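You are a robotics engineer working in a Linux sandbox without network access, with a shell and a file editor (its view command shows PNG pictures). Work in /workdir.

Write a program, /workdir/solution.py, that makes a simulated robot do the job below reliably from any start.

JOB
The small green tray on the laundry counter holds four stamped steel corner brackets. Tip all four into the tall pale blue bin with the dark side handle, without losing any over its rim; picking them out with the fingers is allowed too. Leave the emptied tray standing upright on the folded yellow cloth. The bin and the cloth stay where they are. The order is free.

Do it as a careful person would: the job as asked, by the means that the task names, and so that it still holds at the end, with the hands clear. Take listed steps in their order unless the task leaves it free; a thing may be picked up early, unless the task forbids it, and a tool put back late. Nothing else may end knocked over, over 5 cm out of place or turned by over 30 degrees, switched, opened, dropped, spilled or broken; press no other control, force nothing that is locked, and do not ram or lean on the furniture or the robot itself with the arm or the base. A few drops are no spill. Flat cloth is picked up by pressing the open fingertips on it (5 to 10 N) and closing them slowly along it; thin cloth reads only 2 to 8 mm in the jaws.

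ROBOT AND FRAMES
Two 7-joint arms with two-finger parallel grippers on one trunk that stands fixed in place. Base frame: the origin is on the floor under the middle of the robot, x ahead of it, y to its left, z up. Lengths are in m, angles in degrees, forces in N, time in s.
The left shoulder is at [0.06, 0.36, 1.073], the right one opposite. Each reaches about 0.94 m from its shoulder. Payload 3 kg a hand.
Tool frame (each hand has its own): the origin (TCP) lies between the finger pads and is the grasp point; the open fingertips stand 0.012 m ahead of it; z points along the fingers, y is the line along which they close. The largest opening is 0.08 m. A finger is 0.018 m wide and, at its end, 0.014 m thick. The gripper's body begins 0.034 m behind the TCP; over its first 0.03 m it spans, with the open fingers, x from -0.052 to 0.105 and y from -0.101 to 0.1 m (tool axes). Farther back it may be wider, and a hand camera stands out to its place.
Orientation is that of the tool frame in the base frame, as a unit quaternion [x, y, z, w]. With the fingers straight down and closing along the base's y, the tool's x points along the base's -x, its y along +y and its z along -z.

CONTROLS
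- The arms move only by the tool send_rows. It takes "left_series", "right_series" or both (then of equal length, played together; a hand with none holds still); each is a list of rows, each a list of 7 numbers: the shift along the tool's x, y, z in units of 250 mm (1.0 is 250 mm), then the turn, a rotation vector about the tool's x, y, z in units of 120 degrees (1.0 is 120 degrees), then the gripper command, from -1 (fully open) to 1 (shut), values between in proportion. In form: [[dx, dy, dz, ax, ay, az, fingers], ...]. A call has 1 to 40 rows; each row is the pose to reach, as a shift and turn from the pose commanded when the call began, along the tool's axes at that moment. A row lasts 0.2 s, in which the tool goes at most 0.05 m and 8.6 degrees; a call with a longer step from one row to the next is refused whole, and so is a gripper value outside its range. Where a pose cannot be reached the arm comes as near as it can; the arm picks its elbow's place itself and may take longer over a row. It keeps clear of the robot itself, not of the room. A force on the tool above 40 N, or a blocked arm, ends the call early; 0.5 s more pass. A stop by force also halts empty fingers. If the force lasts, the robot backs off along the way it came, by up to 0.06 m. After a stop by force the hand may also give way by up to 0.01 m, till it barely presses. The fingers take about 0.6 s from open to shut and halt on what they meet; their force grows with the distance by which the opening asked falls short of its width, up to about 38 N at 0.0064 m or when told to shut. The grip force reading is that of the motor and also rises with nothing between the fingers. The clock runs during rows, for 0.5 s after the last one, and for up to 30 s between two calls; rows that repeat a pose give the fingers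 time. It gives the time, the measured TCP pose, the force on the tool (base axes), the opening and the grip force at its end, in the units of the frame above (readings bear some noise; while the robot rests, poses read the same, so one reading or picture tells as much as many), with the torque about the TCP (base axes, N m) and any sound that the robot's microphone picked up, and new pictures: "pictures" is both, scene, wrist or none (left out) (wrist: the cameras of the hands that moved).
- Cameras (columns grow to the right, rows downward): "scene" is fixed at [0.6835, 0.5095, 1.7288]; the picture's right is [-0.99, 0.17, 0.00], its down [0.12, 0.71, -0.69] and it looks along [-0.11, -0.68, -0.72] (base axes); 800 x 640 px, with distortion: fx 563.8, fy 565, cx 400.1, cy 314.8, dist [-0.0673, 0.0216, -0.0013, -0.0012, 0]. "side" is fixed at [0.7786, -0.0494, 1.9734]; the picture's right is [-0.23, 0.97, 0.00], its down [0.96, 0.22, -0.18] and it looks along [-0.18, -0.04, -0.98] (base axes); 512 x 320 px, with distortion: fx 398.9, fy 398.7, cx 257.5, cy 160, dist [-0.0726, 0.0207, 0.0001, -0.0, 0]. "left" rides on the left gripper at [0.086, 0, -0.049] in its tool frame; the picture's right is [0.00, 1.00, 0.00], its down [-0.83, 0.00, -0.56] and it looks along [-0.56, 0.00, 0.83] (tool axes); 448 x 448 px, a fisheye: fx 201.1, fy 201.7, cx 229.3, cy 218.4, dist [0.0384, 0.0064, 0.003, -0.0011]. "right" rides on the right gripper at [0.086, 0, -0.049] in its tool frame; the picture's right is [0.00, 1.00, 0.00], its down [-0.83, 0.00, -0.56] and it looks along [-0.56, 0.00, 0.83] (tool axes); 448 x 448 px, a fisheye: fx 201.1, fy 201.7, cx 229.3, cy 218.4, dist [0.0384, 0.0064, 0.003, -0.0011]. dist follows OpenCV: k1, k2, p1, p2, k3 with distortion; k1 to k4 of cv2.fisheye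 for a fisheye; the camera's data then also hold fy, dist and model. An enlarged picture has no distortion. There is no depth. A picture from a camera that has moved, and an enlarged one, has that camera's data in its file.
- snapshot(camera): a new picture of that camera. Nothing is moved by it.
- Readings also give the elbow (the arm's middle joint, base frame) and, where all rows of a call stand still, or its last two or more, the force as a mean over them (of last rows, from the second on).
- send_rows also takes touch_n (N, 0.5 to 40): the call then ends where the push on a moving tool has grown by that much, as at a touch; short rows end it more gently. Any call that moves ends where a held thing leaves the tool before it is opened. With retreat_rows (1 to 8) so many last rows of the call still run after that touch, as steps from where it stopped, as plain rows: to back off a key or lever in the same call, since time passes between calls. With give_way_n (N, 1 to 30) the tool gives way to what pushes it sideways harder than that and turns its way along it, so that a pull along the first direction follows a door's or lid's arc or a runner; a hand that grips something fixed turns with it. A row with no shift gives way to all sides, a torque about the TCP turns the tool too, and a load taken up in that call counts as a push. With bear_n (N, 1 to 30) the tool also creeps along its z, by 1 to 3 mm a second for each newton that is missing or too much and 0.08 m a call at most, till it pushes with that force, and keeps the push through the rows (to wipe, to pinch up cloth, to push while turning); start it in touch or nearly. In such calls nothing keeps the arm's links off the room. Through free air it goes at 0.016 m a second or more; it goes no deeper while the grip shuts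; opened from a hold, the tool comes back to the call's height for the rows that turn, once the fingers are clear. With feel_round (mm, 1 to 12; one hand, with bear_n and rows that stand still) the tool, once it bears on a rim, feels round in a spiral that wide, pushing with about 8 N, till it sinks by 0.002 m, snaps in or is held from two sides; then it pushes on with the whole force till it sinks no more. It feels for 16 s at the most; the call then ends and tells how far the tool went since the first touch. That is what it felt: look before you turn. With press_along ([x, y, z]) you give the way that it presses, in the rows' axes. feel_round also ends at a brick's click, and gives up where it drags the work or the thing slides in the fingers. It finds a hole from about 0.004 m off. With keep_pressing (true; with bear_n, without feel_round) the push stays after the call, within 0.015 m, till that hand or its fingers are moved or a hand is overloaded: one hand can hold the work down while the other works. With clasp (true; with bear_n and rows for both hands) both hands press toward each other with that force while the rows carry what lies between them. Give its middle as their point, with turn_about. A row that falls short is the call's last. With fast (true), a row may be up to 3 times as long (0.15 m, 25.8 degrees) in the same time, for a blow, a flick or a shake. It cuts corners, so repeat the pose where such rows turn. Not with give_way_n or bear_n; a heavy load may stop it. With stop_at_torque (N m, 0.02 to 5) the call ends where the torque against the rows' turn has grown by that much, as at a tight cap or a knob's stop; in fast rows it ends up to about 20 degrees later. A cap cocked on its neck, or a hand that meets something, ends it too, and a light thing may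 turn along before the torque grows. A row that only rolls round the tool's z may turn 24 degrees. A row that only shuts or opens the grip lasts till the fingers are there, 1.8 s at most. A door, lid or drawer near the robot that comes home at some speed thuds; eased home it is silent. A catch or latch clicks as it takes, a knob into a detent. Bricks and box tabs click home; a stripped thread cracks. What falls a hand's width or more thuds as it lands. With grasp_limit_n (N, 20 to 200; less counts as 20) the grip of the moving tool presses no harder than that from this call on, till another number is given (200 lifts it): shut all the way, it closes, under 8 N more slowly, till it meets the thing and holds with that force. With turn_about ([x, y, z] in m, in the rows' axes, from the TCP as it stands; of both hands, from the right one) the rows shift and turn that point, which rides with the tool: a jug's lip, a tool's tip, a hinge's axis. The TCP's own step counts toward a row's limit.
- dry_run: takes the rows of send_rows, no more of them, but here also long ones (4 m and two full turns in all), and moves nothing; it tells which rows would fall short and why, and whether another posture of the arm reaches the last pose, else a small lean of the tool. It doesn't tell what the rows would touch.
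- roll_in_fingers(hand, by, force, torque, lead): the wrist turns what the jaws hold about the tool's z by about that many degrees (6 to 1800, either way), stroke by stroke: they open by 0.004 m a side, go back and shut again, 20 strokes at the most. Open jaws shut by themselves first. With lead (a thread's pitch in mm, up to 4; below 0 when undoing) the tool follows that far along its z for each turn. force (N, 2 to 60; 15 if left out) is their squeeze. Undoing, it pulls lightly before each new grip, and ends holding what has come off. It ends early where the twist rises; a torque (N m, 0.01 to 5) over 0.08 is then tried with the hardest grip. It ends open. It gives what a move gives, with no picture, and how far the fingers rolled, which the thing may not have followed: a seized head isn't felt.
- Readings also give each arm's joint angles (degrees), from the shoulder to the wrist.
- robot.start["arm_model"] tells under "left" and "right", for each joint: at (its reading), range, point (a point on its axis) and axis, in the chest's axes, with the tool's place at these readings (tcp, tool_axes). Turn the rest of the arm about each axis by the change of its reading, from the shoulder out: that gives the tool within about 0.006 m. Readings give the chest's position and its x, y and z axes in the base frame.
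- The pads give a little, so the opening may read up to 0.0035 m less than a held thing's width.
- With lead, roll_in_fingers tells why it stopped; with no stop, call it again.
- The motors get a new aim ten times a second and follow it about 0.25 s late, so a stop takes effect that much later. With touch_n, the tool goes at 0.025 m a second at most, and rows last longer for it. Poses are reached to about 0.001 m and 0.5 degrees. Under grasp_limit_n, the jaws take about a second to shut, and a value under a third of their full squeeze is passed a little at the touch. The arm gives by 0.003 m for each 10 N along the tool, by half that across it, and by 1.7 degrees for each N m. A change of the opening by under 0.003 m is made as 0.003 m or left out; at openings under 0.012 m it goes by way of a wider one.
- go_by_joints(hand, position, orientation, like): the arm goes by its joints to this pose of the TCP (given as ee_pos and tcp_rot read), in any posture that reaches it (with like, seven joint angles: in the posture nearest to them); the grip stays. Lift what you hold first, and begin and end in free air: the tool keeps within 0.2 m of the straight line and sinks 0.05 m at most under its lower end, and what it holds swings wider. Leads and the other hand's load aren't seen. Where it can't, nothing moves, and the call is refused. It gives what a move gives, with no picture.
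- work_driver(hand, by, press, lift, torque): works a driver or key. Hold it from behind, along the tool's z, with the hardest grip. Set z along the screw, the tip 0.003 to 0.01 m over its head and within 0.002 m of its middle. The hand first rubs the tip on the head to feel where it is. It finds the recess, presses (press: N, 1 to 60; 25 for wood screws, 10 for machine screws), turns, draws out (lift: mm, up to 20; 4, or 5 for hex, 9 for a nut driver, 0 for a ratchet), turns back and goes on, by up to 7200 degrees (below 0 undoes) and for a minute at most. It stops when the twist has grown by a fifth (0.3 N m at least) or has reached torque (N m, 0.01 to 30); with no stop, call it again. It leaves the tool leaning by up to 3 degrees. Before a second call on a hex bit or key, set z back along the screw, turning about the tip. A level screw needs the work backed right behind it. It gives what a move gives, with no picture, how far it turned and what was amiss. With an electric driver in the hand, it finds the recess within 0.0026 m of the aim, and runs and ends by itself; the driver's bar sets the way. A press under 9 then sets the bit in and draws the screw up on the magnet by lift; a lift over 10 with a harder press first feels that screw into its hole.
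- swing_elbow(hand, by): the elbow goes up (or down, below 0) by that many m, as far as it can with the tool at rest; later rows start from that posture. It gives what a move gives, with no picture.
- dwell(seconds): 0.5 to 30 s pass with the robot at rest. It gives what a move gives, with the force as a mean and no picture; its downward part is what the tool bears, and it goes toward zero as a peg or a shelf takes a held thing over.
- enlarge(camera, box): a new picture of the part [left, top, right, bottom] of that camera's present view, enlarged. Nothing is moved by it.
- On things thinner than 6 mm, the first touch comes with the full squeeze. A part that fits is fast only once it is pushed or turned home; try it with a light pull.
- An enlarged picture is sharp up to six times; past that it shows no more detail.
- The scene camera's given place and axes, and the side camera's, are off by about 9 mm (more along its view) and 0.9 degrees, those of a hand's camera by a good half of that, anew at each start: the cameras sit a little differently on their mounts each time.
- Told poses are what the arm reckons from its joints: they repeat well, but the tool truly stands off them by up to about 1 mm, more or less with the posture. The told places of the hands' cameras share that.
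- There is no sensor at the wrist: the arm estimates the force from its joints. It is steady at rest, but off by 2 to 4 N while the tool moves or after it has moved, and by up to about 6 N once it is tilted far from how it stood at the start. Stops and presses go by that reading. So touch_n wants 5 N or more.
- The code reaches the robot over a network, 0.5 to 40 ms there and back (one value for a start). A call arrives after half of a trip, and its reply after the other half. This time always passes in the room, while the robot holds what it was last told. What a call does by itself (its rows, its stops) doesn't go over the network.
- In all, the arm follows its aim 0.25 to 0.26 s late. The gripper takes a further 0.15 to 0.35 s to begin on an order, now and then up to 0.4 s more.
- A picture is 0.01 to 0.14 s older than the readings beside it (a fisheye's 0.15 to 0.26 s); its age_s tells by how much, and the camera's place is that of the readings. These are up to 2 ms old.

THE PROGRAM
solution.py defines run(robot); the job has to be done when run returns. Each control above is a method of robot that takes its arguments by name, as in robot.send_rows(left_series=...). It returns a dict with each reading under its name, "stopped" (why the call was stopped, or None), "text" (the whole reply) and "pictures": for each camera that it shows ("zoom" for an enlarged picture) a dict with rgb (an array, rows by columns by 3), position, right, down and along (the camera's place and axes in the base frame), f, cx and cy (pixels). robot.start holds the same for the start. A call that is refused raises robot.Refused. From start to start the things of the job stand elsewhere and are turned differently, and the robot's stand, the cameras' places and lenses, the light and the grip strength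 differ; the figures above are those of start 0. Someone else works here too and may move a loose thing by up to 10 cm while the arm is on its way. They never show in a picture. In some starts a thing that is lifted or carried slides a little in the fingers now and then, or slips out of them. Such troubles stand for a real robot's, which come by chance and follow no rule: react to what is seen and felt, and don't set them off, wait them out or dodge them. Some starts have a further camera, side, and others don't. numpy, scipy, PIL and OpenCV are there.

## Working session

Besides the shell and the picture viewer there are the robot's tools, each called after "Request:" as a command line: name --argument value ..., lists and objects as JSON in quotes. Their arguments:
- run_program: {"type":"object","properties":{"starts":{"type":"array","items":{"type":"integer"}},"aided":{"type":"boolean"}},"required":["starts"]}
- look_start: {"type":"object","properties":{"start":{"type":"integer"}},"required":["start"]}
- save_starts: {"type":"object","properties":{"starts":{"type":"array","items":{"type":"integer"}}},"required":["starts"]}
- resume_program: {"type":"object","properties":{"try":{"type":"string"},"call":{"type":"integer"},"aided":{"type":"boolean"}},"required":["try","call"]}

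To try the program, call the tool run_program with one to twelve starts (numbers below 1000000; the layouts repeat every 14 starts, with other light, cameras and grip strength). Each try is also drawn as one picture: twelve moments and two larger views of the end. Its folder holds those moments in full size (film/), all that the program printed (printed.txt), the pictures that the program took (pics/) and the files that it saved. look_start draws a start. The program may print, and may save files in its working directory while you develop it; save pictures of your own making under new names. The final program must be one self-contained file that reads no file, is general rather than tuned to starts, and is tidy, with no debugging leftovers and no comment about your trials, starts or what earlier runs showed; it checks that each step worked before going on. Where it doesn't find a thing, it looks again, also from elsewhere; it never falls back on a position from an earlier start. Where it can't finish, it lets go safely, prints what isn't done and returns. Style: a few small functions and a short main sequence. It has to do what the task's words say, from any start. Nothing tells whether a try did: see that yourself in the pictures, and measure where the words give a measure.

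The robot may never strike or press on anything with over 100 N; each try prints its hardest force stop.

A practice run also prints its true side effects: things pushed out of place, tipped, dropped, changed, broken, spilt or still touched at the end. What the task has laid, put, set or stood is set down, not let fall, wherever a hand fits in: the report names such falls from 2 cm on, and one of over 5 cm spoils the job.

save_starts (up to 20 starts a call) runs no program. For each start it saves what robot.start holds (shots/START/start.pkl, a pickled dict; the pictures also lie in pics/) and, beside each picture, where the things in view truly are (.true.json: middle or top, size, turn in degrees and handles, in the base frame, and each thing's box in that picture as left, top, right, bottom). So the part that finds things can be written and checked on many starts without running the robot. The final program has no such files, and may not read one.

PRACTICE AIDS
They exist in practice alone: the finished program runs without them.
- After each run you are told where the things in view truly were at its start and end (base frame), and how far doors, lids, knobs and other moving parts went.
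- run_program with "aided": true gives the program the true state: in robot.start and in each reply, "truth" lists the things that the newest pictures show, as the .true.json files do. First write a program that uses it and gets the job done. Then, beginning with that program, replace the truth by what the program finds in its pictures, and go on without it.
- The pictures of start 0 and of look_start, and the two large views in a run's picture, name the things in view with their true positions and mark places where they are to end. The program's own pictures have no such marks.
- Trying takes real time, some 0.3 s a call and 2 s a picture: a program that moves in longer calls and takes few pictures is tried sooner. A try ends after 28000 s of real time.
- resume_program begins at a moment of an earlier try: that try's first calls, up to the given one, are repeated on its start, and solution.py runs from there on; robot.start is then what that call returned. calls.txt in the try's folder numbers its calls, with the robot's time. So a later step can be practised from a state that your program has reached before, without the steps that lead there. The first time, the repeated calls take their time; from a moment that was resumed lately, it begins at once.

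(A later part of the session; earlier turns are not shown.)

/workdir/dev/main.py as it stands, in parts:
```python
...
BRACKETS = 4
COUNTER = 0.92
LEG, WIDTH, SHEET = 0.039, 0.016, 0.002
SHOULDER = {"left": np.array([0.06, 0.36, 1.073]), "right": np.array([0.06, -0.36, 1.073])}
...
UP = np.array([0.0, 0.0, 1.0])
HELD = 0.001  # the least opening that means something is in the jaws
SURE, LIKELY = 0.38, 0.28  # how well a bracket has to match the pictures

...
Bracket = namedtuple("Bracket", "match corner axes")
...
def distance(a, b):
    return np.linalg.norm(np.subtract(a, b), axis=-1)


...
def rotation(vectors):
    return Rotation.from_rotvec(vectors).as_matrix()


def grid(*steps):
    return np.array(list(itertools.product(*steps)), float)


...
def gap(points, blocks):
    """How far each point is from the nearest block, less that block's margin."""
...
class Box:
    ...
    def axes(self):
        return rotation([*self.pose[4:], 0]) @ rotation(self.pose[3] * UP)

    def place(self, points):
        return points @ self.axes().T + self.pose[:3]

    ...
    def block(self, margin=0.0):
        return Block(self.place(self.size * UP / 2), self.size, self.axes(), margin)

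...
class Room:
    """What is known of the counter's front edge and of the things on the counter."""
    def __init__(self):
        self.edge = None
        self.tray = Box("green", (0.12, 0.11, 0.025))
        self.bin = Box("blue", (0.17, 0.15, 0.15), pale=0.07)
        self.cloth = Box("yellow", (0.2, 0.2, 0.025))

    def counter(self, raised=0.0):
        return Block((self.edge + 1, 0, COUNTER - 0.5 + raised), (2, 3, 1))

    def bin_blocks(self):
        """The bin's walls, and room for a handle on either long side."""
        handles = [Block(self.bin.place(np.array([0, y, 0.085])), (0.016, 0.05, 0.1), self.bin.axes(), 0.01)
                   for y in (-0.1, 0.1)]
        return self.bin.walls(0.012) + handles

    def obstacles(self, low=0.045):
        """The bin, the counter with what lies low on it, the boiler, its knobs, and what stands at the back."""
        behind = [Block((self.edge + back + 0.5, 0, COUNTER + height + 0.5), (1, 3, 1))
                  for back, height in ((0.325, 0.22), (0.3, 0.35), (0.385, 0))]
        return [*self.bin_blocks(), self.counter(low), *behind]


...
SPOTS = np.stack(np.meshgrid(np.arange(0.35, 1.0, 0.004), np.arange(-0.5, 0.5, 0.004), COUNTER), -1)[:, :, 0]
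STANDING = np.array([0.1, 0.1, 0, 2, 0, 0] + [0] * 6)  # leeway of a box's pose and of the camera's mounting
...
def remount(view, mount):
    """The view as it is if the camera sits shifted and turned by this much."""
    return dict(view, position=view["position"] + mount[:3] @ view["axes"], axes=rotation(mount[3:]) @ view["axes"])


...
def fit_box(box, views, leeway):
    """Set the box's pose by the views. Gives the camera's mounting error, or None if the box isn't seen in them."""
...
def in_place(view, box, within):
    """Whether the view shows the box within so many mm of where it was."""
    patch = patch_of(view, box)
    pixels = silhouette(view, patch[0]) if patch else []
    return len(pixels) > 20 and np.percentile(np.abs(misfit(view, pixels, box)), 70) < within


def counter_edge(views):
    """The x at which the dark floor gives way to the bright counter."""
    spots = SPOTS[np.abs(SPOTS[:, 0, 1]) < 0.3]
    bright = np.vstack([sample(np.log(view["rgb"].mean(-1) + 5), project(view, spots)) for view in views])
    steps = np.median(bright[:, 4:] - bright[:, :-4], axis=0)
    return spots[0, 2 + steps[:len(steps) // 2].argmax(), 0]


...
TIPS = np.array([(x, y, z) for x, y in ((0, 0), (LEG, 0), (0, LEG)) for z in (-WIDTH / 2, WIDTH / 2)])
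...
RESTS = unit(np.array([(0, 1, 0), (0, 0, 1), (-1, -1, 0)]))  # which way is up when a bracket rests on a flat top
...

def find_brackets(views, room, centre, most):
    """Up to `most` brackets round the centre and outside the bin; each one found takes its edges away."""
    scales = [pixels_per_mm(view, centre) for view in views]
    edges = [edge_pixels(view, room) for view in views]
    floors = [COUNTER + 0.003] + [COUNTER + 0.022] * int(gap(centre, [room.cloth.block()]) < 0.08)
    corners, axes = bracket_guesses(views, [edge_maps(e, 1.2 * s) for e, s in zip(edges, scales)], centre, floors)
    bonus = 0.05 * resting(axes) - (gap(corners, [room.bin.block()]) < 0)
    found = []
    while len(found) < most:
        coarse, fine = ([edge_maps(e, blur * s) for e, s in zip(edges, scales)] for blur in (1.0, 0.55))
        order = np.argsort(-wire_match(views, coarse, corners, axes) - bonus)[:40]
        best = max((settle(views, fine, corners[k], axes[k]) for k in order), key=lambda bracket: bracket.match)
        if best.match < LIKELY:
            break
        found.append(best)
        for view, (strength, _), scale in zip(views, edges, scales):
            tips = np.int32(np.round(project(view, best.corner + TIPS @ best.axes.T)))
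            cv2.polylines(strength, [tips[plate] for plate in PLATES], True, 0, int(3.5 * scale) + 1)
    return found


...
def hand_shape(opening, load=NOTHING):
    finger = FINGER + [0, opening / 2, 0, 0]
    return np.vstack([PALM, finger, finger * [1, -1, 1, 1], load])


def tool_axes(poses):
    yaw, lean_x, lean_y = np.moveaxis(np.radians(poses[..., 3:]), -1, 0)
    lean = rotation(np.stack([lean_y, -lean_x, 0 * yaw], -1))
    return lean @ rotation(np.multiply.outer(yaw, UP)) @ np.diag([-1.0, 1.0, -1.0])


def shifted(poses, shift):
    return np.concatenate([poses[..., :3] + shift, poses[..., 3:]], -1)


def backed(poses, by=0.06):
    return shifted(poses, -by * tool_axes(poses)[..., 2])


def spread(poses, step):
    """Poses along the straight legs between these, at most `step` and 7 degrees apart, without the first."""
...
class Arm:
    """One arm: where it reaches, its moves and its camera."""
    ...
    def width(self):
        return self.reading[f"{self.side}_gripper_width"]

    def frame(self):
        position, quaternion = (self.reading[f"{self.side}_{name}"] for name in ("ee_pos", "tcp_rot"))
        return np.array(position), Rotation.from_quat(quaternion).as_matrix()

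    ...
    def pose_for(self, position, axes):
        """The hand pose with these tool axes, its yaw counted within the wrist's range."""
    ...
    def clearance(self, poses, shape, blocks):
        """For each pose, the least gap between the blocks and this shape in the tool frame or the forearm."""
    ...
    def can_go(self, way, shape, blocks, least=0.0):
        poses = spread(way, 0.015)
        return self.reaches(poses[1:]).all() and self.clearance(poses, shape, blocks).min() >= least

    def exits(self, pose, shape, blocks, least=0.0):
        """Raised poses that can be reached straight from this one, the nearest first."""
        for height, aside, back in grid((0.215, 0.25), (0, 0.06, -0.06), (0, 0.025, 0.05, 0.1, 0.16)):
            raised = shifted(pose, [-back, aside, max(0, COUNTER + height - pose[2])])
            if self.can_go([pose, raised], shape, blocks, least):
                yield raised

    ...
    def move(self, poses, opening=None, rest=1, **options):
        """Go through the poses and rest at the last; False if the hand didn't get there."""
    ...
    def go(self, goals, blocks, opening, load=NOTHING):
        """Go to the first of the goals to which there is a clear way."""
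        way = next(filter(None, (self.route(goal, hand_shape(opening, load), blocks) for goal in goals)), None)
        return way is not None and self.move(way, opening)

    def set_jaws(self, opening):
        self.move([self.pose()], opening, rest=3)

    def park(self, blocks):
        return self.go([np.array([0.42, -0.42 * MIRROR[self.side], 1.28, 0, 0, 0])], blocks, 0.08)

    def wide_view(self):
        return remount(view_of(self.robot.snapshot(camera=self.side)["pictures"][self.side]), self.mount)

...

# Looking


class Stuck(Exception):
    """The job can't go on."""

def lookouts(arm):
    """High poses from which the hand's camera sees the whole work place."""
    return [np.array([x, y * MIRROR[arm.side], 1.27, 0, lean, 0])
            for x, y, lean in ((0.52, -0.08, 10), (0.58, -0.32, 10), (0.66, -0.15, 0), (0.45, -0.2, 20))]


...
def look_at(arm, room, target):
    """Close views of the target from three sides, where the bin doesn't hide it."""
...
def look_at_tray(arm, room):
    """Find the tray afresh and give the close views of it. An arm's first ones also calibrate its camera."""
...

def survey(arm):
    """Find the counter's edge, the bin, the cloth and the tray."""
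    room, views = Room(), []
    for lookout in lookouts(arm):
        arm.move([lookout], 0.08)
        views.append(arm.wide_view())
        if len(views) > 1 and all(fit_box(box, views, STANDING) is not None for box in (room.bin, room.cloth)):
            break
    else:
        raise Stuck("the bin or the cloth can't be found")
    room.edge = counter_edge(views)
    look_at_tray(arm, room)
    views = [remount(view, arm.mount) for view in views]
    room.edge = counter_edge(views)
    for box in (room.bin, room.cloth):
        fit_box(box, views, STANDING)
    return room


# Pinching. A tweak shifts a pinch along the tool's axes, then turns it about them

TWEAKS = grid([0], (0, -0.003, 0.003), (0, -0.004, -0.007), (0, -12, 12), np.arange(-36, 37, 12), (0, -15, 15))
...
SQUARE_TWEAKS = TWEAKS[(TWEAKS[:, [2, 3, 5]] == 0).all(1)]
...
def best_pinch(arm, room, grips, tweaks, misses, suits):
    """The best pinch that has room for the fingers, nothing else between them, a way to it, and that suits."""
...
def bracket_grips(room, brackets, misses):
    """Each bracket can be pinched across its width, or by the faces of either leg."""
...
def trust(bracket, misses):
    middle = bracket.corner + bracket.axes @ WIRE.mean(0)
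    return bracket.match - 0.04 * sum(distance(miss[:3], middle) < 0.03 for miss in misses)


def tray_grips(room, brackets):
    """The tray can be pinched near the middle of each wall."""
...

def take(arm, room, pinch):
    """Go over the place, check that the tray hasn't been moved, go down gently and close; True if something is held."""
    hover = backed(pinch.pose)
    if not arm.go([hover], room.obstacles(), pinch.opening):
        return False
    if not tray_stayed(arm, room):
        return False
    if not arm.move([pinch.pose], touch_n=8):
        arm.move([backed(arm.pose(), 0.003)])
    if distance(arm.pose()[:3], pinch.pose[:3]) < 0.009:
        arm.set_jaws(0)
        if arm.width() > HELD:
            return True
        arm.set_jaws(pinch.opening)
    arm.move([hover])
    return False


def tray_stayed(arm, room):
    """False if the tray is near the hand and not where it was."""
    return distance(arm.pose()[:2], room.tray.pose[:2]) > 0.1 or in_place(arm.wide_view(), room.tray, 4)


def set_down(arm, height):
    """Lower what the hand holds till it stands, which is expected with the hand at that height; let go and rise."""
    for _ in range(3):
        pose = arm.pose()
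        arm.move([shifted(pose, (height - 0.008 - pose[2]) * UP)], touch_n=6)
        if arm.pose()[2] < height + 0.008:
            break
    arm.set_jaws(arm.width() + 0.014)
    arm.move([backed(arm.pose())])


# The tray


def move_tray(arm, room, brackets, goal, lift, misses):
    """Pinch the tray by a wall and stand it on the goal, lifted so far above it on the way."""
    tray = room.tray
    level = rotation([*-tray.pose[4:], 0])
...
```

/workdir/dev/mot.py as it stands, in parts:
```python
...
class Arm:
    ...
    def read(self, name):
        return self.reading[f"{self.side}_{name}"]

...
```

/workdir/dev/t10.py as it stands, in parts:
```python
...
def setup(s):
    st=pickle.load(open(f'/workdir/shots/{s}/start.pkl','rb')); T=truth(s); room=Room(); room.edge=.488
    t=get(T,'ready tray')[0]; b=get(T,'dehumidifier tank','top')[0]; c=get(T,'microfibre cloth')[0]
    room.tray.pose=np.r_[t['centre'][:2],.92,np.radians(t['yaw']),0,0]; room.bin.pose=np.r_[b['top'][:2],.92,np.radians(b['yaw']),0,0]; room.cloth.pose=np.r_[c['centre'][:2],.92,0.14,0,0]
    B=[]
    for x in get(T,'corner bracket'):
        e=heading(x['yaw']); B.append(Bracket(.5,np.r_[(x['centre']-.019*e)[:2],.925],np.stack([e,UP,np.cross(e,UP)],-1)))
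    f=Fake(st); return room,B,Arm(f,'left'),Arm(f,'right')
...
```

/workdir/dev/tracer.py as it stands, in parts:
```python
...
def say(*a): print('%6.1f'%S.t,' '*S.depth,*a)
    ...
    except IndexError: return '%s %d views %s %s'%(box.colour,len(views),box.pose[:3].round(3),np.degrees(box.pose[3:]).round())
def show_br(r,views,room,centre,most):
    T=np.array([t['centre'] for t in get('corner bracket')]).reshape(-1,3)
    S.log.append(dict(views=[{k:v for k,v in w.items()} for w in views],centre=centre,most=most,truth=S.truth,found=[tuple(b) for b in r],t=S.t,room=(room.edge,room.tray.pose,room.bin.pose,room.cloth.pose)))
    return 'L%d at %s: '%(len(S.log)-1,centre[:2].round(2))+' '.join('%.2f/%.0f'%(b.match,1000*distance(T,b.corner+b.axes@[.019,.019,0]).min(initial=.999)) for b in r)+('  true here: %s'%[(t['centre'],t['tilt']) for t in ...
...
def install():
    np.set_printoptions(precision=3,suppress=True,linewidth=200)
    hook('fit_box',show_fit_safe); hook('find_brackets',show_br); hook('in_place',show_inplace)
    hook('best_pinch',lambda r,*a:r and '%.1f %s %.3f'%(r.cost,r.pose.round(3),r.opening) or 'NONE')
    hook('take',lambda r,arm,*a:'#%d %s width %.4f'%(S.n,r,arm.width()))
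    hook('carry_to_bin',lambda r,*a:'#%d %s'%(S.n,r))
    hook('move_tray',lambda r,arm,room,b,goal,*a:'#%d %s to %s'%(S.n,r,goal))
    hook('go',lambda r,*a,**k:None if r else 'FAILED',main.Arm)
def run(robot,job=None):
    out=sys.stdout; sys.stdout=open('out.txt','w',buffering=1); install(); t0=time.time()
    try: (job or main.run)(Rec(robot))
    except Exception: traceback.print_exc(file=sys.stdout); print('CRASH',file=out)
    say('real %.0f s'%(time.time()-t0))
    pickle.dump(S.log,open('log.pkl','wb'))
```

```bash
cd /workdir/dev; python - <<'E'
s=open('main.py').read()
i=s.index('# Looking\n'); j=s.index('def lookouts')
a=s.index('def survey(arm):'); b=s.index('# Pinching.')
s=s[:a]+'''def survey(arm, room):
    """Find the counter's edge, the bin, the cloth and the tray; gives the close views of the tray."""
    wide = []
    for lookout in lookouts(arm):
        arm.move([lookout], 0.08)
        wide.append(arm.wide_view())
        if len(wide) > 1 and room.locate(wide):
            close = look_at_tray(arm, room)
            room.locate([remount(view, arm.mount) for view in wide])
            return close
    raise Stuck("the bin or the cloth can't be found")


'''+s[b:]
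s=s.replace('''    def counter(self, raised=0.0):''','''    def locate(self, views):
        self.edge = counter_edge(views)
        return all(fit_box(box, views, STANDING) is not None for box in (self.bin, self.cloth))

    def cloth_top(self):
        return self.cloth.pose[:3] + 0.021 * UP

    def counter(self, raised=0.0):''')
s=s.replace('''        self.edge = None
''','''        self.edge, self.remaining, self.tray_stands = None, BRACKETS, False
''')
a=s.index('def take(arm'); 
s=s[:a]+'''def take(arm, room, pinch):
    """Go over the place, check that the tray hasn't been moved, go down gently and close; True if something is held."""
    hover = backed(pinch.pose)
    if not arm.go([hover], room.obstacles(), pinch.opening) or tray_moved(arm, room):
        return False
    if not arm.move([pinch.pose], touch_n=8):
        arm.move([backed(arm.pose(), 0.003)])
    if distance(arm.pose()[:3], pinch.pose[:3]) < 0.009:
        arm.set_jaws(0)
        if arm.holds():
            return True
        arm.set_jaws(pinch.opening)
    arm.move([hover])
    return False


def tray_moved(arm, room):
    """Whether the tray, if the hand is near its place, has left that place."""
    return distance(arm.pose()[:2], room.tray.pose[:2]) < 0.1 and not in_place(arm.wide_view(), room.tray, 7)


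def set_down(arm, height):
    """Lower what the hand holds till it stands, which is expected with the hand at that height; let go and rise."""
    for _ in range(3):
        pose = arm.pose()
        if pose[2] < height + 0.008:
            break
        arm.move([shifted(pose, (height - 0.008 - pose[2]) * UP)], touch_n=6)
    arm.set_jaws(arm.width() + 0.014)
    arm.move([backed(arm.pose())])


# The tray


def move_tray(arm, room, brackets, goal, lift, misses):
    """Pinch the tray by a wall and stand it on the goal, lifted so far above it on the way; False if no pinch suits."""
    tray = room.tray
    level = rotation([*-tray.pose[4:], 0])
    body = tray.place(grid(*np.linspace(-tray.size[:2] / 2, tray.size[:2] / 2, 7).T, [0.012]))
    blocks = room.obstacles(low=-0.004) + ([] if lift else [room.cloth.block(0.003)])

    def way_from(pose):
        end = arm.pose_for(goal + level @ (pose[:3] - tray.pose[:3]), level @ tool_axes(pose))
        return [np.r_[pose[:2], max(end[2] + lift, pose[2]), end[3:]], shifted(end, lift * UP), end, backed(end)]

    def suits(pinch):
        load = np.insert((body - pinch.pose[:3]) @ tool_axes(pinch.pose), 3, 0.004, axis=1)
        least = min(0, arm.clearance(pinch.pose[None], load, blocks)[0] - 0.001)
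        return arm.can_go([pinch.pose, *way_from(pinch.pose)], hand_shape(pinch.opening, load), blocks, least)

    pinch = best_pinch(arm, room, tray_grips(room, brackets), SQUARE_TWEAKS, misses, suits)
    if pinch and take(arm, room, pinch):
        *carry, end, _ = way_from(arm.pose())
        arm.move(carry)
        set_down(arm, end[2] if arm.holds() else np.inf)
    elif pinch:
        misses.append(pinch.pose)
    return pinch is not None


def elbow_room(arm, room, spots):
    """How far the tray would stand from the counter's edge, the limit of the arm's reach, the bin and the cloth."""
    return np.min([spots[..., 0] - room.edge, 0.85 - distance(spots[..., :2], SHOULDER[arm.side][:2]),
                   gap(spots + 0.05 * UP, room.bin_blocks()), 4 * (gap(spots, [room.cloth.block()]) - 0.055)], axis=0)


def make_room(arm, room, brackets, misses):
    """Slide the tray to where there is room to work in it, unless it has nearly that much; True if that was tried."""
    here = room.tray.pose[:3]
    spots = SPOTS[(SPOTS[..., 1] > room.bin.pose[1]) & (SPOTS[..., 1] < room.cloth.pose[1])]
    goal = spots[np.argmax(elbow_room(arm, room, spots) - 0.1 * distance(spots, here))]
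    gain = elbow_room(arm, room, goal) - elbow_room(arm, room, here)
    return gain > 0.035 and len(misses) < 3 and move_tray(arm, room, brackets, goal, 0, misses)


def stand_tray_on_cloth(arm, room):
    """Carry the tray until it is seen to stand level in the middle of the cloth."""
    misses = []
    for _ in range(8):
        look_at_tray(arm, room)
        fit_box(room.cloth, [arm.wide_view()], STANDING)
        room.tray_stands = distance(room.tray.pose[:3], room.cloth_top()) < 0.025 and distance(room.tray.pose[4:], 0) < 0.15
        if room.tray_stands or not move_tray(arm, room, [], room.cloth_top(), 0.022, misses):
            break


# The brackets

BRACKET_LOAD = np.array([[0, 0, 0.005, 0.042]])


def search_spots(room, near):
    """Places that cover the counter round the tray, those next to the given point first."""
    spots = np.r_[room.tray.pose[:2], COUNTER] + 0.13 * grid(range(-2, 3), range(-3, 4), [0])
    spots[:, 0] = np.maximum(spots[:, 0], room.edge + 0.05)
    spots = np.unique(spots[(distance(spots, room.tray.pose[:3]) > 0.05) & (distance(spots[:, :2], near[:2]) < 0.3)
                            & (spots[:, 0] < room.edge + 0.4) & (gap(spots + 0.05 * UP, [room.bin.block()]) > 0)], axis=0)
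    return spots[np.argsort(distance(spots, near))]


def next_pinch(arm, room, in_tray, near, misses):
    """The best pinch on a bracket in the tray or, while none is sure, on the counter round the given point."""
    around = (find_brackets(look_at(arm, room, spot), room, spot) for spot in search_spots(room, near))
    pinches = []
    for brackets in itertools.chain([in_tray], around):
        pinch = best_pinch(arm, room, bracket_grips(room, brackets, misses), TWEAKS, misses, lambda _: True)
        pinches += [pinch] if pinch else []
        if pinch and max(trust(bracket, misses) for bracket in brackets) >= SURE:
            break
    return min(pinches, key=lambda pinch: pinch.cost, default=None)


def drop_way(arm, room):
    """A pose over the bin and one in its mouth, leaning back as far as what hangs over the bin demands."""
    shape, rim = hand_shape(WIDTH + 0.02, BRACKET_LOAD), room.bin.place(room.bin.size * UP)
    for back, height, lean in grid(np.arange(0, 0.08, 0.015), (0, 0.02, 0.04), (0, 12, 24, 36)):
        over, mouth = (np.r_[rim + shift, 0, lean, 0] for shift in ([-back, 0, 0.065], [-back / 2, 0, height]))
        if arm.can_go([over, over, mouth], shape, room.obstacles()):
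            return over, mouth
    raise Stuck("there is no way into the bin")


def lift_bracket(arm, room):
    """Raise the bracket to carrying height; if the jaws turn out to hold the tray's wall, put that back instead."""
    start = arm.pose()
    if arm.move([backed(start, 0.03)]) and arm.width() < WIDTH / 2 and tray_moved(arm, room):
        set_down(arm, start[2])
        return False
    raised = next(arm.exits(arm.pose(), hand_shape(WIDTH, BRACKET_LOAD), room.obstacles(low=-0.03)), None)
    if raised is not None and arm.holds():
        arm.move([raised], rest=0)
    return True


def drop_in_bin(arm, room):
    """Take the bracket over the bin, check that the bin is there, and let go in its mouth; False if it slipped before."""
    for _ in range(4):
        if not arm.holds():
            return False
        over, mouth = drop_way(arm, room)
        if arm.go([over], room.obstacles(), 0, BRACKET_LOAD):
            view = arm.wide_view()
            if in_place(view, room.bin, 10):
                arm.move([mouth], touch_n=10)
                arm.set_jaws(WIDTH + 0.02)
                arm.move([over])
                return True
            fit_box(room.bin, [view], STANDING)
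    raise Stuck("the hand can't get over the bin")


def empty_tray(arm, room, views):
    """Bring the brackets to the bin one by one, looking afresh before each and for any that has slipped."""
    near, misses, tray_misses = room.tray.pose[:3], [], []
    for _ in range(6 * BRACKETS):
        brackets = find_brackets(views, room, room.tray.pose[:3])
        if not make_room(arm, room, brackets, tray_misses):
            pinch = next_pinch(arm, room, brackets, near, misses)
            if pinch is None:
                return
            if not (take(arm, room, pinch) and lift_bracket(arm, room)):
                misses.append(pinch.pose)
            elif drop_in_bin(arm, room):
                room.remaining -= 1
            else:
                near, misses = arm.pose()[:3], []
                arm.move([backed(arm.pose(), 0.03)])
        if not room.remaining:
            return
        views = look_at_tray(arm, room)


def run(robot):
    left, right, room = Arm(robot, "left"), Arm(robot, "right"), Room()
    try:
        left.park([])
        empty_tray(right, room, survey(right, room))
        right.park(room.obstacles())
        stand_tray_on_cloth(left, room)
        left.park(room.obstacles())
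    except (Stuck, robot.Refused) as trouble:
        print(f"Stopped: {trouble}.")
        for arm in filter(Arm.holds, (left, right)):
            set_down(arm, COUNTER + 0.02)
    if room.remaining:
        print(f"Not done: {room.remaining} of the brackets are not known to be in the bin.")
    if not room.tray_stands:
        print("Not done: the tray does not stand on the cloth.")
'''
s=s.replace('''    def frame(self):''','''    def holds(self):
        return self.opening == 0 and self.width() > 0.001

    def frame(self):''')
s=s.replace("HELD = 0.001  # the least opening that means something is in the jaws\n","")
s=s.replace('''def find_brackets(views, room, centre, most):
    """Up to `most` brackets round the centre and outside the bin; each one found takes its edges away."""
''','''def find_brackets(views, room, centre):
    """The brackets round the centre and outside the bin, no more than remain; each one found takes its edges away."""
    if len(views) < 2:
        return []
''').replace("while len(found) < most:","while len(found) < room.remaining:")
open('main.py','w').write(s)
t=open('tracer.py').read()
t=t.replace("def show_br(r,views,room,centre,most):","def show_br(r,views,room,centre):").replace("most=most","most=room.remaining").replace("'carry_to_bin'","'drop_in_bin'")
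open('tracer.py','w').write(t)
E
cat > t11.py <<'E'
from t10 import *
for s in (0,3,7,11,13):
    room,B,L,R=setup(s)
    for dx in (-.006,0,.006):
        room.edge=.488-dx
        try: print(s,dx,*drop_way(R,room))
        except Stuck: print(s,dx,None)
# graspability of resting brackets in the tray
rng=np.random.default_rng(0)
room,B,L,R=setup(4); room.tray.pose[:2]=.66,-.04; R.move([lookouts(R)[0]])
for name,up in zip(('upright','side','tent'),RESTS):
  for mode in ('wall','corner'):
    out=[]
    for k in range(25):
        room.tray.pose[3]=rng.uniform(0,3.14); A=room.tray.axes()
        yaw=rng.uniform(0,6.28) if k%2 else rng.integers(4)*np.pi/2+rng.normal()*.05+(np.pi/4 if name=='tent' else 0)*0
        ax=rotation(yaw*UP)@Rotation.align_vectors(UP,up)[0].as_matrix()
        P=TIPS@ax.T; half=room.tray.size[:2]/2-.005
        c=np.r_[half[0]-P[:,0].max(), half[1]-P[:,1].max() if mode=='corner' else -P[:,1].mean(), .005-P[:,2].min()]
        b=Bracket(.5,room.tray.place(c),A@ax)
        p=best_pinch(R,room,bracket_grips(room,[b],[]),TWEAKS,[],lambda _:True)
        out.append('%.0f'%p.cost if p else '-')
    print(name,mode,'aligned',' '.join(out[::2]),'| random',' '.join(out[1::2]))
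E
time python t11.py
```

```text
0 -0.006 [ 0.775 -0.289  1.135  0.    24.     0.   ] [ 0.783 -0.289  1.09   0.    24.     0.   ]
0 0 [ 0.76  -0.289  1.135  0.    24.     0.   ] [ 0.775 -0.289  1.09   0.    24.     0.   ]
0 0.006 [ 0.76  -0.289  1.135  0.    24.     0.   ] [ 0.775 -0.289  1.09   0.    24.     0.   ]
3 -0.006 [ 0.766 -0.243  1.135  0.    36.     0.   ] [ 0.789 -0.243  1.11   0.    36.     0.   ]
3 0 [ 0.751 -0.243  1.135  0.    24.     0.   ] [ 0.781 -0.243  1.11   0.    24.     0.   ]
3 0.006 None
7 -0.006 [ 0.775 -0.268  1.135  0.    24.     0.   ] [ 0.783 -0.268  1.09   0.    24.     0.   ]
7 0 [ 0.76  -0.268  1.135  0.    24.     0.   ] [ 0.775 -0.268  1.09   0.    24.     0.   ]
7 0.006 [ 0.76  -0.268  1.135  0.    24.     0.   ] [ 0.775 -0.268  1.09   0.    24.     0.   ]
11 -0.006 [ 0.767 -0.217  1.135  0.    24.     0.   ] [ 0.782 -0.217  1.09   0.    24.     0.   ]
11 0 [ 0.752 -0.217  1.135  0.    12.     0.   ] [ 0.775 -0.217  1.07   0.    12.     0.   ]
11 0.006 [ 0.752 -0.217  1.135  0.    24.     0.   ] [ 0.775 -0.217  1.07   0.    24.     0.   ]
13 -0.006 [ 0.759 -0.217  1.135  0.    24.     0.   ] [ 0.782 -0.217  1.09   0.    24.     0.   ]
13 0 [ 0.759 -0.217  1.135  0.    24.     0.   ] [ 0.782 -0.217  1.09   0.    24.     0.   ]
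13 0.006 [ 0.744 -0.217  1.135  0.    24.     0.   ] [ 0.774 -0.217  1.11   0.    24.     0.   ]
upright wall aligned 2 2 2 1 1 2 2 2 2 1 2 0 2 | random 0 1 0 2 2 0 2 2 2 2 0 0
upright corner aligned 1 2 1 2 2 2 2 2 2 2 2 2 2 | random 2 2 0 2 2 2 2 1 0 0 2 2
side wall aligned 3 3 3 3 3 3 3 3 3 3 3 3 3 | random 3 3 6 3 3 3 4 3 3 7 3 7
side corner aligned - 3 - 3 3 - 3 - 3 3 3 3 3 | random 8 3 3 - - 3 3 3 3 - 8 -
tent wall aligned 0 1 0 1 0 1 0 0 1 0 1 0 0 | random 2 6 4 1 7 7 4 7 0 0 1 6
tent corner aligned 1 1 2 4 1 0 1 1 3 0 4 4 0 | random 7 7 7 2 6 1 1 2 7 6 6 6
real	0m18.341s
user	0m18.282s
sys	0m0.156s
```

```bash
cd /workdir/dev; python - <<'E'
s=open('main.py').read()
s=s.replace("grid(np.arange(0, 0.08, 0.015), (0, 0.02, 0.04), (0, 12, 24, 36))","grid(np.arange(0, 0.085, 0.012), (0, 0.02, 0.04, 0.06), (0, 12, 20, 28, 36))")
s=s.replace("((0.325, 0.22), (0.3, 0.35), (0.385, 0))","((0.33, 0.225), (0.3, 0.35), (0.385, 0))")
open('main.py','w').write(s)
t=open('tracer.py').read()
t=t.replace("def run(robot,job=None):",'''def fumble(chance,most,tray_chance=0.0):
    """Test only: let go of what is carried at a random place, to practise the recovery."""
    move=main.Arm.move; st=dict(n=0,tray=0,rng=None)
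    def m(arm,poses,opening=None,rest=1,**kw):
        st['rng']=rng=st['rng'] or np.random.default_rng(int(abs(arm.robot.start['left_ee_pos'][0]*1e4)))
        held=arm.holds() and opening in(None,0) and not kw and distance(arm.pose()[:3],poses[-1][:3])>0.05
        br=held and arm.side=='right' and poses[-1][2]>1.1 and st['n']<most and rng.random()<chance
        tr=held and arm.side=='left' and st['tray']<1 and rng.random()<tray_chance
        if not(br or tr): return move(arm,poses,opening,rest,**kw)
        st['n' if br else 'tray']+=1
        path=spread([arm.pose(),*poses],0.005); p=path[int(rng.uniform(0.1,0.55 if br and path[0][2]>1.1 else 1)*(len(path)-1))]
        if tr: move(arm,poses[:1],None,0)
        move(arm,[p],None,0); move(arm,[p],arm.width()+0.008,1); move(arm,[p],0,3); say('FUMBLE',p[:3]); return False
    main.Arm.move=m
def run(robot,job=None):''')
open('tracer.py','w').write(t)
E
python t11.py | head -15 | cut -c1-130
cat > digest.py <<'E'
import sys,glob,re
def digest(d,full=False):
    L=open(d+'/out.txt').read().split('\n'); out=[]
    for l in L:
        s=l[7:].strip()
        if not s: continue
        if not full:
            if s.startswith('fit_box') and 'FAILED' not in s:
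                m=re.search(r'err \[\s*(\S+)\s+(\S+)\]',s)
                if not m or max(abs(float(m[1])),abs(float(m[2])))<=(3 if 'green' in s else 16): continue
            if s.startswith('!') and ("['heard: thud" in s and 'stopped' not in s): continue
            if s.startswith('best_pinch') and 'NONE' not in s and float(s.split()[1])<3: continue
            if s.startswith('take') and 'True' in s: continue
            if s.startswith('in_place') and 'True' in s: continue
            if s.startswith('drop_in_bin') and 'True' in s: out[-1]+=' +'; continue
            if 'left hand): the force on the tool changed' in s and ', 0.95' in s: continue
        s=s.replace('the force on the tool changed by as much as was asked','touch').replace('stopped in row','row').replace('find_brackets ','').replace('  true here: []','').replace('true here: ','T')
        out.append(re.sub(r' *\(\d+s\)','',re.sub(r'\s+',' ',l[:6].strip().split('.')[0]+' '+s if l[:6].strip()[:1].isdigit() else l))[:230])
    print('==',d.split('/')[-1]); print('\n'.join(out))
for a in sys.argv[1:]:
    if a!='-f':
        for d in sorted(glob.glob(f'/workdir/runs/{a}*')): digest(d,'-f' in sys.argv)
E
cat > ../solution.py <<'E'
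import sys; sys.path.insert(0,'/workdir/dev')
import tracer
tracer.fumble(0.45,4,0.7)
run=tracer.run
E
```

```text
0 -0.006 [ 0.778 -0.289  1.135  0.    20.     0.   ] [ 0.784 -0.289  1.09   0.    20.     0.   ]
0 0 [ 0.766 -0.289  1.135  0.    12.     0.   ] [ 0.778 -0.289  1.07   0.    12.     0.   ]
0 0.006 [ 0.766 -0.289  1.135  0.    28.     0.   ] [ 0.778 -0.289  1.09   0.    28.     0.   ]
3 -0.006 [ 0.775 -0.243  1.135  0.    28.     0.   ] [ 0.793 -0.243  1.09   0.    28.     0.   ]
3 0 [ 0.763 -0.243  1.135  0.    28.     0.   ] [ 0.787 -0.243  1.11   0.    28.     0.   ]
3 0.006 [ 0.763 -0.243  1.135  0.    36.     0.   ] [ 0.787 -0.243  1.11   0.    36.     0.   ]
7 -0.006 [ 0.778 -0.268  1.135  0.    20.     0.   ] [ 0.784 -0.268  1.09   0.    20.     0.   ]
7 0 [ 0.766 -0.268  1.135  0.    12.     0.   ] [ 0.778 -0.268  1.07   0.    12.     0.   ]
7 0.006 [ 0.766 -0.268  1.135  0.    28.     0.   ] [ 0.778 -0.268  1.09   0.    28.     0.   ]
11 -0.006 [ 0.773 -0.217  1.135  0.    12.     0.   ] [ 0.785 -0.217  1.07   0.    12.     0.   ]
11 0 [ 0.773 -0.217  1.135  0.    28.     0.   ] [ 0.785 -0.217  1.09   0.    28.     0.   ]
11 0.006 [ 0.761 -0.217  1.135  0.    20.     0.   ] [ 0.779 -0.217  1.07   0.    20.     0.   ]
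13 -0.006 [ 0.78  -0.217  1.135  0.    28.     0.   ] [ 0.792 -0.217  1.11   0.    28.     0.   ]
13 0 [ 0.768 -0.217  1.135  0.    28.     0.   ] [ 0.786 -0.217  1.11   0.    28.     0.   ]
13 0.006 [ 0.756 -0.217  1.135  0.    28.     0.   ] [ 0.78  -0.217  1.11   0.    28.     0.   ]
```

Request:
run_program --starts '[31,34,35,36,37,39]' --aided true

```text
start 31: the program ran to its end; ended at 2341 s after 1306 calls; force stops 0; side effects: none; picture: runs/010_start31/film.png
truly, at the start (base frame, m): corner bracket middle [0.583, -0.046, 0.944], turned 91.0 degrees; dehumidifier tank top [0.811, -0.243, 0.924], turned 118.0 degrees; corner bracket middle [0.533, -0.047, 0.944], turned 91.0 degrees; corner bracket middle [0.583, -0.096, 0.944], turned 91.0 degrees; corner bracket middle [0.533, -0.097, 0.944], turned 91.0 degrees; ready tray middle [0.558, -0.071, 0.932], turned -179.0 degrees; microfibre cloth middle [0.692, 0.212, 0.931], its own corners [[0.776, 0.321, 0.923], [0.766, 0.325, 0.928], [0.764, 0.324, 0.934], [0.778, 0.302, 0.941]], 28% lying open; first element switch middle [0.818, -0.425, 1.34], turned to 50.0 degrees (shut 0.0, open 50.0); second element switch middle [0.818, -0.495, 1.34], turned to 50.0 degrees (shut 0.0, open 50.0); boiler temperature dial middle [0.815, -0.47, 1.455], turned to 90.0 degrees (shut 0.0, open 180.0); pump speed dial middle [0.807, -0.623, 1.3], turned to 60.0 degrees (shut 0.0, open 120.0); dehumidifier tank middle [0.833, -0.232, 0.995], turned 118.0 degrees
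truly, at the end (base frame, m): corner bracket middle [0.915, -0.092, 0.94], turned 26.0 degrees; dehumidifier tank top [0.811, -0.243, 0.924], turned 118.0 degrees; corner bracket middle [0.862, -0.216, 0.932], turned -45.0 degrees; corner bracket middle [0.898, -0.15, 0.94], turned 69.0 degrees; corner bracket middle [0.786, -0.218, 0.932], turned 84.0 degrees; ready tray middle [0.687, 0.197, 0.954], turned -176.0 degrees; microfibre cloth middle [0.692, 0.212, 0.931], its own corners [[0.776, 0.321, 0.923], [0.766, 0.325, 0.928], [0.764, 0.324, 0.934], [0.778, 0.302, 0.941]], 28% lying open; first element switch middle [0.818, -0.425, 1.34], turned to 50.0 degrees (shut 0.0, open 50.0); second element switch middle [0.818, -0.495, 1.34], turned to 50.0 degrees (shut 0.0, open 50.0); boiler temperature dial middle [0.815, -0.47, 1.455], turned to 90.0 degrees (shut 0.0, open 180.0); pump speed dial middle [0.807, -0.623, 1.3], turned to 60.0 degrees (shut 0.0, open 120.0)
truly, parts that move: first element switch turns from 0 (shut) to 50 (open) degrees: 50 at the start, 50 to 50 on the way, 50 at the end; second element switch turns from 0 (shut) to 50 (open) degrees: 50 at the start, 50 to 50 on the way, 50 at the end; boiler temperature dial turns from 0 (shut) to 180 (open) degrees: 90 at the start, 90 to 90 on the way, 90 at the end; pump speed dial turns from 0 (shut) to 120 (open) degrees: 60 at the start, 60 to 60 on the way, 60 at the end; main breaker turns from 0 (shut) to 50 (open) degrees: 50 at the start, 50 to 50 on the way, 50 at the end

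start 34: the program ran to its end; ended at 1352 s after 743 calls; force stops 0; side effects: none; picture: runs/010_start34/film.png
truly, at the start (base frame, m): corner bracket middle [0.821, 0.002, 0.944], turned 12.0 degrees; dehumidifier tank top [0.667, -0.254, 0.924], turned 141.0 degrees; corner bracket middle [0.81, 0.051, 0.944], turned 12.0 degrees; corner bracket middle [0.772, -0.009, 0.944], turned 12.0 degrees; corner bracket middle [0.761, 0.04, 0.944], turned 12.0 degrees; ready tray middle [0.791, 0.021, 0.932], turned 102.0 degrees; microfibre cloth middle [0.692, 0.212, 0.931], its own corners [[0.776, 0.321, 0.923], [0.766, 0.325, 0.928], [0.764, 0.324, 0.934], [0.778, 0.302, 0.941]], 28% lying open; dehumidifier tank middle [0.683, -0.235, 0.995], turned 141.0 degrees; first element switch middle [0.818, -0.425, 1.34], turned to 50.0 degrees (shut 0.0, open 50.0); second element switch middle [0.818, -0.495, 1.34], turned to 50.0 degrees (shut 0.0, open 50.0); boiler temperature dial middle [0.815, -0.47, 1.455], turned to 90.0 degrees (shut 0.0, open 180.0)
truly, at the end (base frame, m): corner bracket middle [0.722, -0.267, 0.932], turned -66.0 degrees; dehumidifier tank top [0.667, -0.254, 0.924], turned 141.0 degrees; corner bracket middle [0.605, -0.273, 0.932], turned -45.0 degrees; corner bracket middle [0.697, -0.261, 0.932], turned 56.0 degrees; corner bracket middle [0.663, -0.219, 0.932], turned 47.0 degrees; ready tray middle [0.691, 0.207, 0.954], turned 101.0 degrees; microfibre cloth middle [0.692, 0.212, 0.931], its own corners [[0.776, 0.321, 0.923], [0.766, 0.325, 0.928], [0.764, 0.324, 0.934], [0.778, 0.302, 0.941]], 28% lying open; first element switch middle [0.818, -0.425, 1.34], turned to 50.0 degrees (shut 0.0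, open 50.0); second element switch middle [0.818, -0.495, 1.34], turned to 50.0 degrees (shut 0.0, open 50.0); loop shut-off valve middle [0.698, -0.662, 1.494], turned to 90.0 degrees (shut 0.0, open 90.0); dehumidifier tank middle [0.683, -0.235, 0.995], turned 141.0 degrees; boiler temperature dial middle [0.815, -0.47, 1.455], turned to 90.0 degrees (shut 0.0, open 180.0); pump speed dial middle [0.807, -0.623, 1.3], turned to 60.0 degrees (shut 0.0, open 120.0)
truly, parts that move: first element switch turns from 0 (shut) to 50 (open) degrees: 50 at the start, 50 to 50 on the way, 50 at the end; second element switch turns from 0 (shut) to 50 (open) degrees: 50 at the start, 50 to 50 on the way, 50 at the end; boiler temperature dial turns from 0 (shut) to 180 (open) degrees: 90 at the start, 90 to 90 on the way, 90 at the end; pump speed dial turns from 0 (shut) to 120 (open) degrees: 60 at the start, 60 to 60 on the way, 60 at the end; loop shut-off valve turns from 0 (shut) to 90 (open) degrees: 90 at the start, 90 to 90 on the way, 90 at the end

start 35: the program ran to its end; ended at 1188 s after 658 calls; force stops 0; side effects: none; picture: runs/010_start35/film.png
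truly, at the start (base frame, m): corner bracket middle [0.58, -0.199, 0.944], turned 162.0 degrees; dehumidifier tank top [0.79, -0.268, 0.924], turned -172.0 degrees; corner bracket middle [0.564, -0.246, 0.944], turned 162.0 degrees; corner bracket middle [0.627, -0.214, 0.944], turned 162.0 degrees; corner bracket middle [0.612, -0.262, 0.944], turned 162.0 degrees; ready tray middle [0.596, -0.23, 0.932], turned -108.0 degrees; microfibre cloth middle [0.692, 0.162, 0.931], its own corners [[0.776, 0.271, 0.923], [0.766, 0.275, 0.928], [0.764, 0.274, 0.934], [0.778, 0.252, 0.941]], 28% lying open; first element switch middle [0.818, -0.475, 1.34], turned to 50.0 degrees (shut 0.0, open 50.0); boiler temperature dial middle [0.815, -0.52, 1.455], turned to 90.0 degrees (shut 0.0, open 180.0); second element switch middle [0.818, -0.545, 1.34], turned to 50.0 degrees (shut 0.0, open 50.0); loop shut-off valve middle [0.698, -0.712, 1.494], turned to 90.0 degrees (shut 0.0, open 90.0); pump speed dial middle [0.807, -0.673, 1.3], turned to 60.0 degrees (shut 0.0, open 120.0)
truly, at the end (base frame, m): corner bracket middle [0.738, -0.326, 0.932], turned -173.0 degrees; dehumidifier tank top [0.79, -0.268, 0.924], turned -172.0 degrees; corner bracket middle [0.824, -0.25, 0.932], turned 117.0 degrees; corner bracket middle [0.78, -0.25, 0.944], turned 115.0 degrees; corner bracket middle [0.728, -0.247, 0.932], turned 96.0 degrees; ready tray middle [0.689, 0.15, 0.954], turned -108.0 degrees; microfibre cloth middle [0.692, 0.162, 0.931], its own corners [[0.776, 0.271, 0.923], [0.766, 0.275, 0.928], [0.764, 0.274, 0.934], [0.778, 0.252, 0.941]], 28% lying open; first element switch middle [0.818, -0.475, 1.34], turned to 50.0 degrees (shut 0.0, open 50.0);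 second element switch middle [0.818, -0.545, 1.34], turned to 50.0 degrees (shut 0.0, open 50.0); boiler temperature dial middle [0.815, -0.52, 1.455], turned to 90.0 degrees (shut 0.0, open 180.0)
truly, parts that move: first element switch turns from 0 (shut) to 50 (open) degrees: 50 at the start, 50 to 50 on the way, 50 at the end; boiler temperature dial turns from 0 (shut) to 180 (open) degrees: 90 at the start, 90 to 90 on the way, 90 at the end; second element switch turns from 0 (shut) to 50 (open) degrees: 50 at the start, 50 to 50 on the way, 50 at the end; loop shut-off valve turns from 0 (shut) to 90 (open) degrees: 90 at the start, 90 to 90 on the way, 90 at the end; pump speed dial turns from 0 (shut) to 120 (open) degrees: 60 at the start, 60 to 60 on the way, 60 at the end

start 36: the program ran to its end; ended at 2699 s after 1487 calls; force stops 0; side effects: none; picture: runs/010_start36/film.png
truly, at the start (base frame, m): corner bracket middle [0.576, 0.0, 0.944], turned -121.0 degrees; dehumidifier tank top [0.689, -0.218, 0.924], turned 0.0 degrees; corner bracket middle [0.619, -0.025, 0.944], turned -121.0 degrees; corner bracket middle [0.601, 0.043, 0.944], turned -121.0 degrees; corner bracket middle [0.644, 0.018, 0.944], turned -121.0 degrees; ready tray middle [0.61, 0.009, 0.932], turned -31.0 degrees; microfibre cloth middle [0.692, 0.212, 0.931], its own corners [[0.776, 0.321, 0.923], [0.766, 0.325, 0.928], [0.764, 0.324, 0.934], [0.778, 0.302, 0.941]], 28% lying open; first element switch middle [0.818, -0.425, 1.34], turned to 50.0 degrees (shut 0.0, open 50.0); dehumidifier tank middle [0.689, -0.243, 0.995], turned 0.0 degrees
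truly, at the end (base frame, m): corner bracket middle [0.747, -0.195, 0.932], turned 71.0 degrees; dehumidifier tank top [0.688, -0.219, 0.924], turned 0.0 degrees; corner bracket middle [0.705, -0.091, 0.928], turned 40.0 degrees; corner bracket middle [0.666, -0.223, 0.944], turned 170.0 degrees; corner bracket middle [0.651, -0.175, 0.932], turned 100.0 degrees; ready tray middle [0.687, 0.204, 0.954], turned -31.0 degrees; microfibre cloth middle [0.692, 0.212, 0.931], its own corners [[0.776, 0.321, 0.923], [0.766, 0.325, 0.928], [0.764, 0.324, 0.934], [0.778, 0.302, 0.941]], 28% lying open; first element switch middle [0.818, -0.425, 1.34], turned to 50.0 degrees (shut 0.0, open 50.0); second element switch middle [0.818, -0.495, 1.34], turned to 50.0 degrees (shut 0.0, open 50.0); loop shut-off valve middle [0.698, -0.662, 1.494], turned to 90.0 degrees (shut 0.0, open 90.0); boiler temperature dial middle [0.815, -0.47, 1.455], turned to 90.0 degrees (shut 0.0, open 180.0); pump speed dial middle [0.807, -0.623, 1.3], turned to 60.0 degrees (shut 0.0, open 120.0); dehumidifier tank middle [0.689, -0.243, 0.995], turned 0.0 degrees
truly, parts that move: first element switch turns from 0 (shut) to 50 (open) degrees: 50 at the start, 50 to 50 on the way, 50 at the end; second element switch turns from 0 (shut) to 50 (open) degrees: 50 at the start, 50 to 50 on the way, 50 at the end; boiler temperature dial turns from 0 (shut) to 180 (open) degrees: 90 at the start, 90 to 90 on the way, 90 at the end; pump speed dial turns from 0 (shut) to 120 (open) degrees: 60 at the start, 60 to 60 on the way, 60 at the end; loop shut-off valve turns from 0 (shut) to 90 (open) degrees: 90 at the start, 90 to 90 on the way, 90 at the end

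start 37: the program ran to its end; ended at 235 s after 147 calls; force stops 0; side effects: none; picture: runs/010_start37/film.png
truly, at the start (base frame, m): corner bracket middle [0.795, -0.071, 0.944], turned 81.0 degrees; dehumidifier tank top [0.582, -0.278, 0.924], turned -175.0 degrees; corner bracket middle [0.745, -0.063, 0.944], turned 81.0 degrees; corner bracket middle [0.787, -0.12, 0.944], turned 81.0 degrees; corner bracket middle [0.737, -0.112, 0.944], turned 81.0 degrees; ready tray middle [0.766, -0.091, 0.932], turned 171.0 degrees; microfibre cloth middle [0.692, 0.162, 0.931], its own corners [[0.776, 0.271, 0.923], [0.766, 0.275, 0.928], [0.764, 0.274, 0.934], [0.778, 0.252, 0.941]], 28% lying open; dehumidifier tank middle [0.58, -0.254, 0.995], turned -175.0 degrees; first element switch middle [0.818, -0.475, 1.34], turned to 50.0 degrees (shut 0.0, open 50.0); second element switch middle [0.818, -0.545, 1.34], turned to 50.0 degrees (shut 0.0, open 50.0); boiler temperature dial middle [0.815, -0.52, 1.455], turned to 90.0 degrees (shut 0.0, open 180.0)
truly, at the end (base frame, m): corner bracket middle [0.614, -0.235, 0.932], turned -21.0 degrees; dehumidifier tank top [0.582, -0.278, 0.924], turned -175.0 degrees; corner bracket middle [0.551, -0.27, 0.944], turned 10.0 degrees; corner bracket middle [0.596, -0.314, 0.932], turned 56.0 degrees; corner bracket middle [0.603, -0.273, 0.944], turned -10.0 degrees; ready tray middle [0.687, 0.157, 0.954], turned 170.0 degrees; microfibre cloth middle [0.692, 0.162, 0.931], its own corners [[0.776, 0.271, 0.923], [0.766, 0.275, 0.928], [0.764, 0.274, 0.934], [0.778, 0.251, 0.941]], 28% lying open; dehumidifier tank middle [0.58, -0.254, 0.995], turned -175.0 degrees; first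 element switch middle [0.818, -0.475, 1.34], turned to 50.0 degrees (shut 0.0, open 50.0); second element switch middle [0.818, -0.545, 1.34], turned to 50.0 degrees (shut 0.0, open 50.0); boiler temperature dial middle [0.815, -0.52, 1.455], turned to 90.0 degrees (shut 0.0, open 180.0)
truly, parts that move: first element switch turns from 0 (shut) to 50 (open) degrees: 50 at the start, 50 to 50 on the way, 50 at the end; second element switch turns from 0 (shut) to 50 (open) degrees: 50 at the start, 50 to 50 on the way, 50 at the end; boiler temperature dial turns from 0 (shut) to 180 (open) degrees: 90 at the start, 90 to 90 on the way, 90 at the end; pump speed dial turns from 0 (shut) to 120 (open) degrees: 60 at the start, 60 to 60 on the way, 60 at the end

start 39: the program ran to its end; ended at 2514 s after 1396 calls; force stops 0; side effects: none; picture: runs/010_start39/film.png
truly, at the start (base frame, m): corner bracket middle [0.628, -0.037, 0.944], turned 22.0 degrees; dehumidifier tank top [0.797, -0.217, 0.924], turned -177.0 degrees; corner bracket middle [0.609, 0.009, 0.944], turned 22.0 degrees; corner bracket middle [0.581, -0.056, 0.944], turned 22.0 degrees; corner bracket middle [0.562, -0.01, 0.944], turned 22.0 degrees; ready tray middle [0.595, -0.023, 0.932], turned 112.0 degrees; microfibre cloth middle [0.692, 0.212, 0.931], its own corners [[0.776, 0.321, 0.923], [0.766, 0.325, 0.928], [0.764, 0.324, 0.934], [0.778, 0.302, 0.941]], 28% lying open; first element switch middle [0.818, -0.425, 1.34], turned to 50.0 degrees (shut 0.0, open 50.0); second element switch middle [0.818, -0.495, 1.34], turned to 50.0 degrees (shut 0.0, open 50.0)
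truly, at the end (base frame, m): corner bracket middle [0.82, -0.108, 0.928], turned -71.0 degrees; dehumidifier tank top [0.797, -0.217, 0.924], turned -177.0 degrees; corner bracket middle [0.737, -0.192, 0.932], turned 129.0 degrees; corner bracket middle [0.853, -0.225, 0.944], turned -5.0 degrees; corner bracket middle [0.815, -0.245, 0.932], turned 11.0 degrees; ready tray middle [0.69, 0.203, 0.954], turned 107.0 degrees; microfibre cloth middle [0.692, 0.212, 0.931], its own corners [[0.776, 0.321, 0.923], [0.766, 0.325, 0.928], [0.764, 0.324, 0.934], [0.778, 0.302, 0.941]], 28% lying open; first element switch middle [0.818, -0.425, 1.34], turned to 50.0 degrees (shut 0.0, open 50.0); second element switch middle [0.818, -0.495, 1.34], turned to 50.0 degrees (shut 0.0, open 50.0); pump speed dial middle [0.807, -0.623, 1.3], turned to 60.0 degrees (shut 0.0, open 120.0)
truly, parts that move: first element switch turns from 0 (shut) to 50 (open) degrees: 50 at the start, 50 to 50 on the way, 50 at the end; second element switch turns from 0 (shut) to 50 (open) degrees: 50 at the start, 50 to 50 on the way, 50 at the end; pump speed dial turns from 0 (shut) to 120 (open) degrees: 60 at the start, 60 to 60 on the way, 60 at the end
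```

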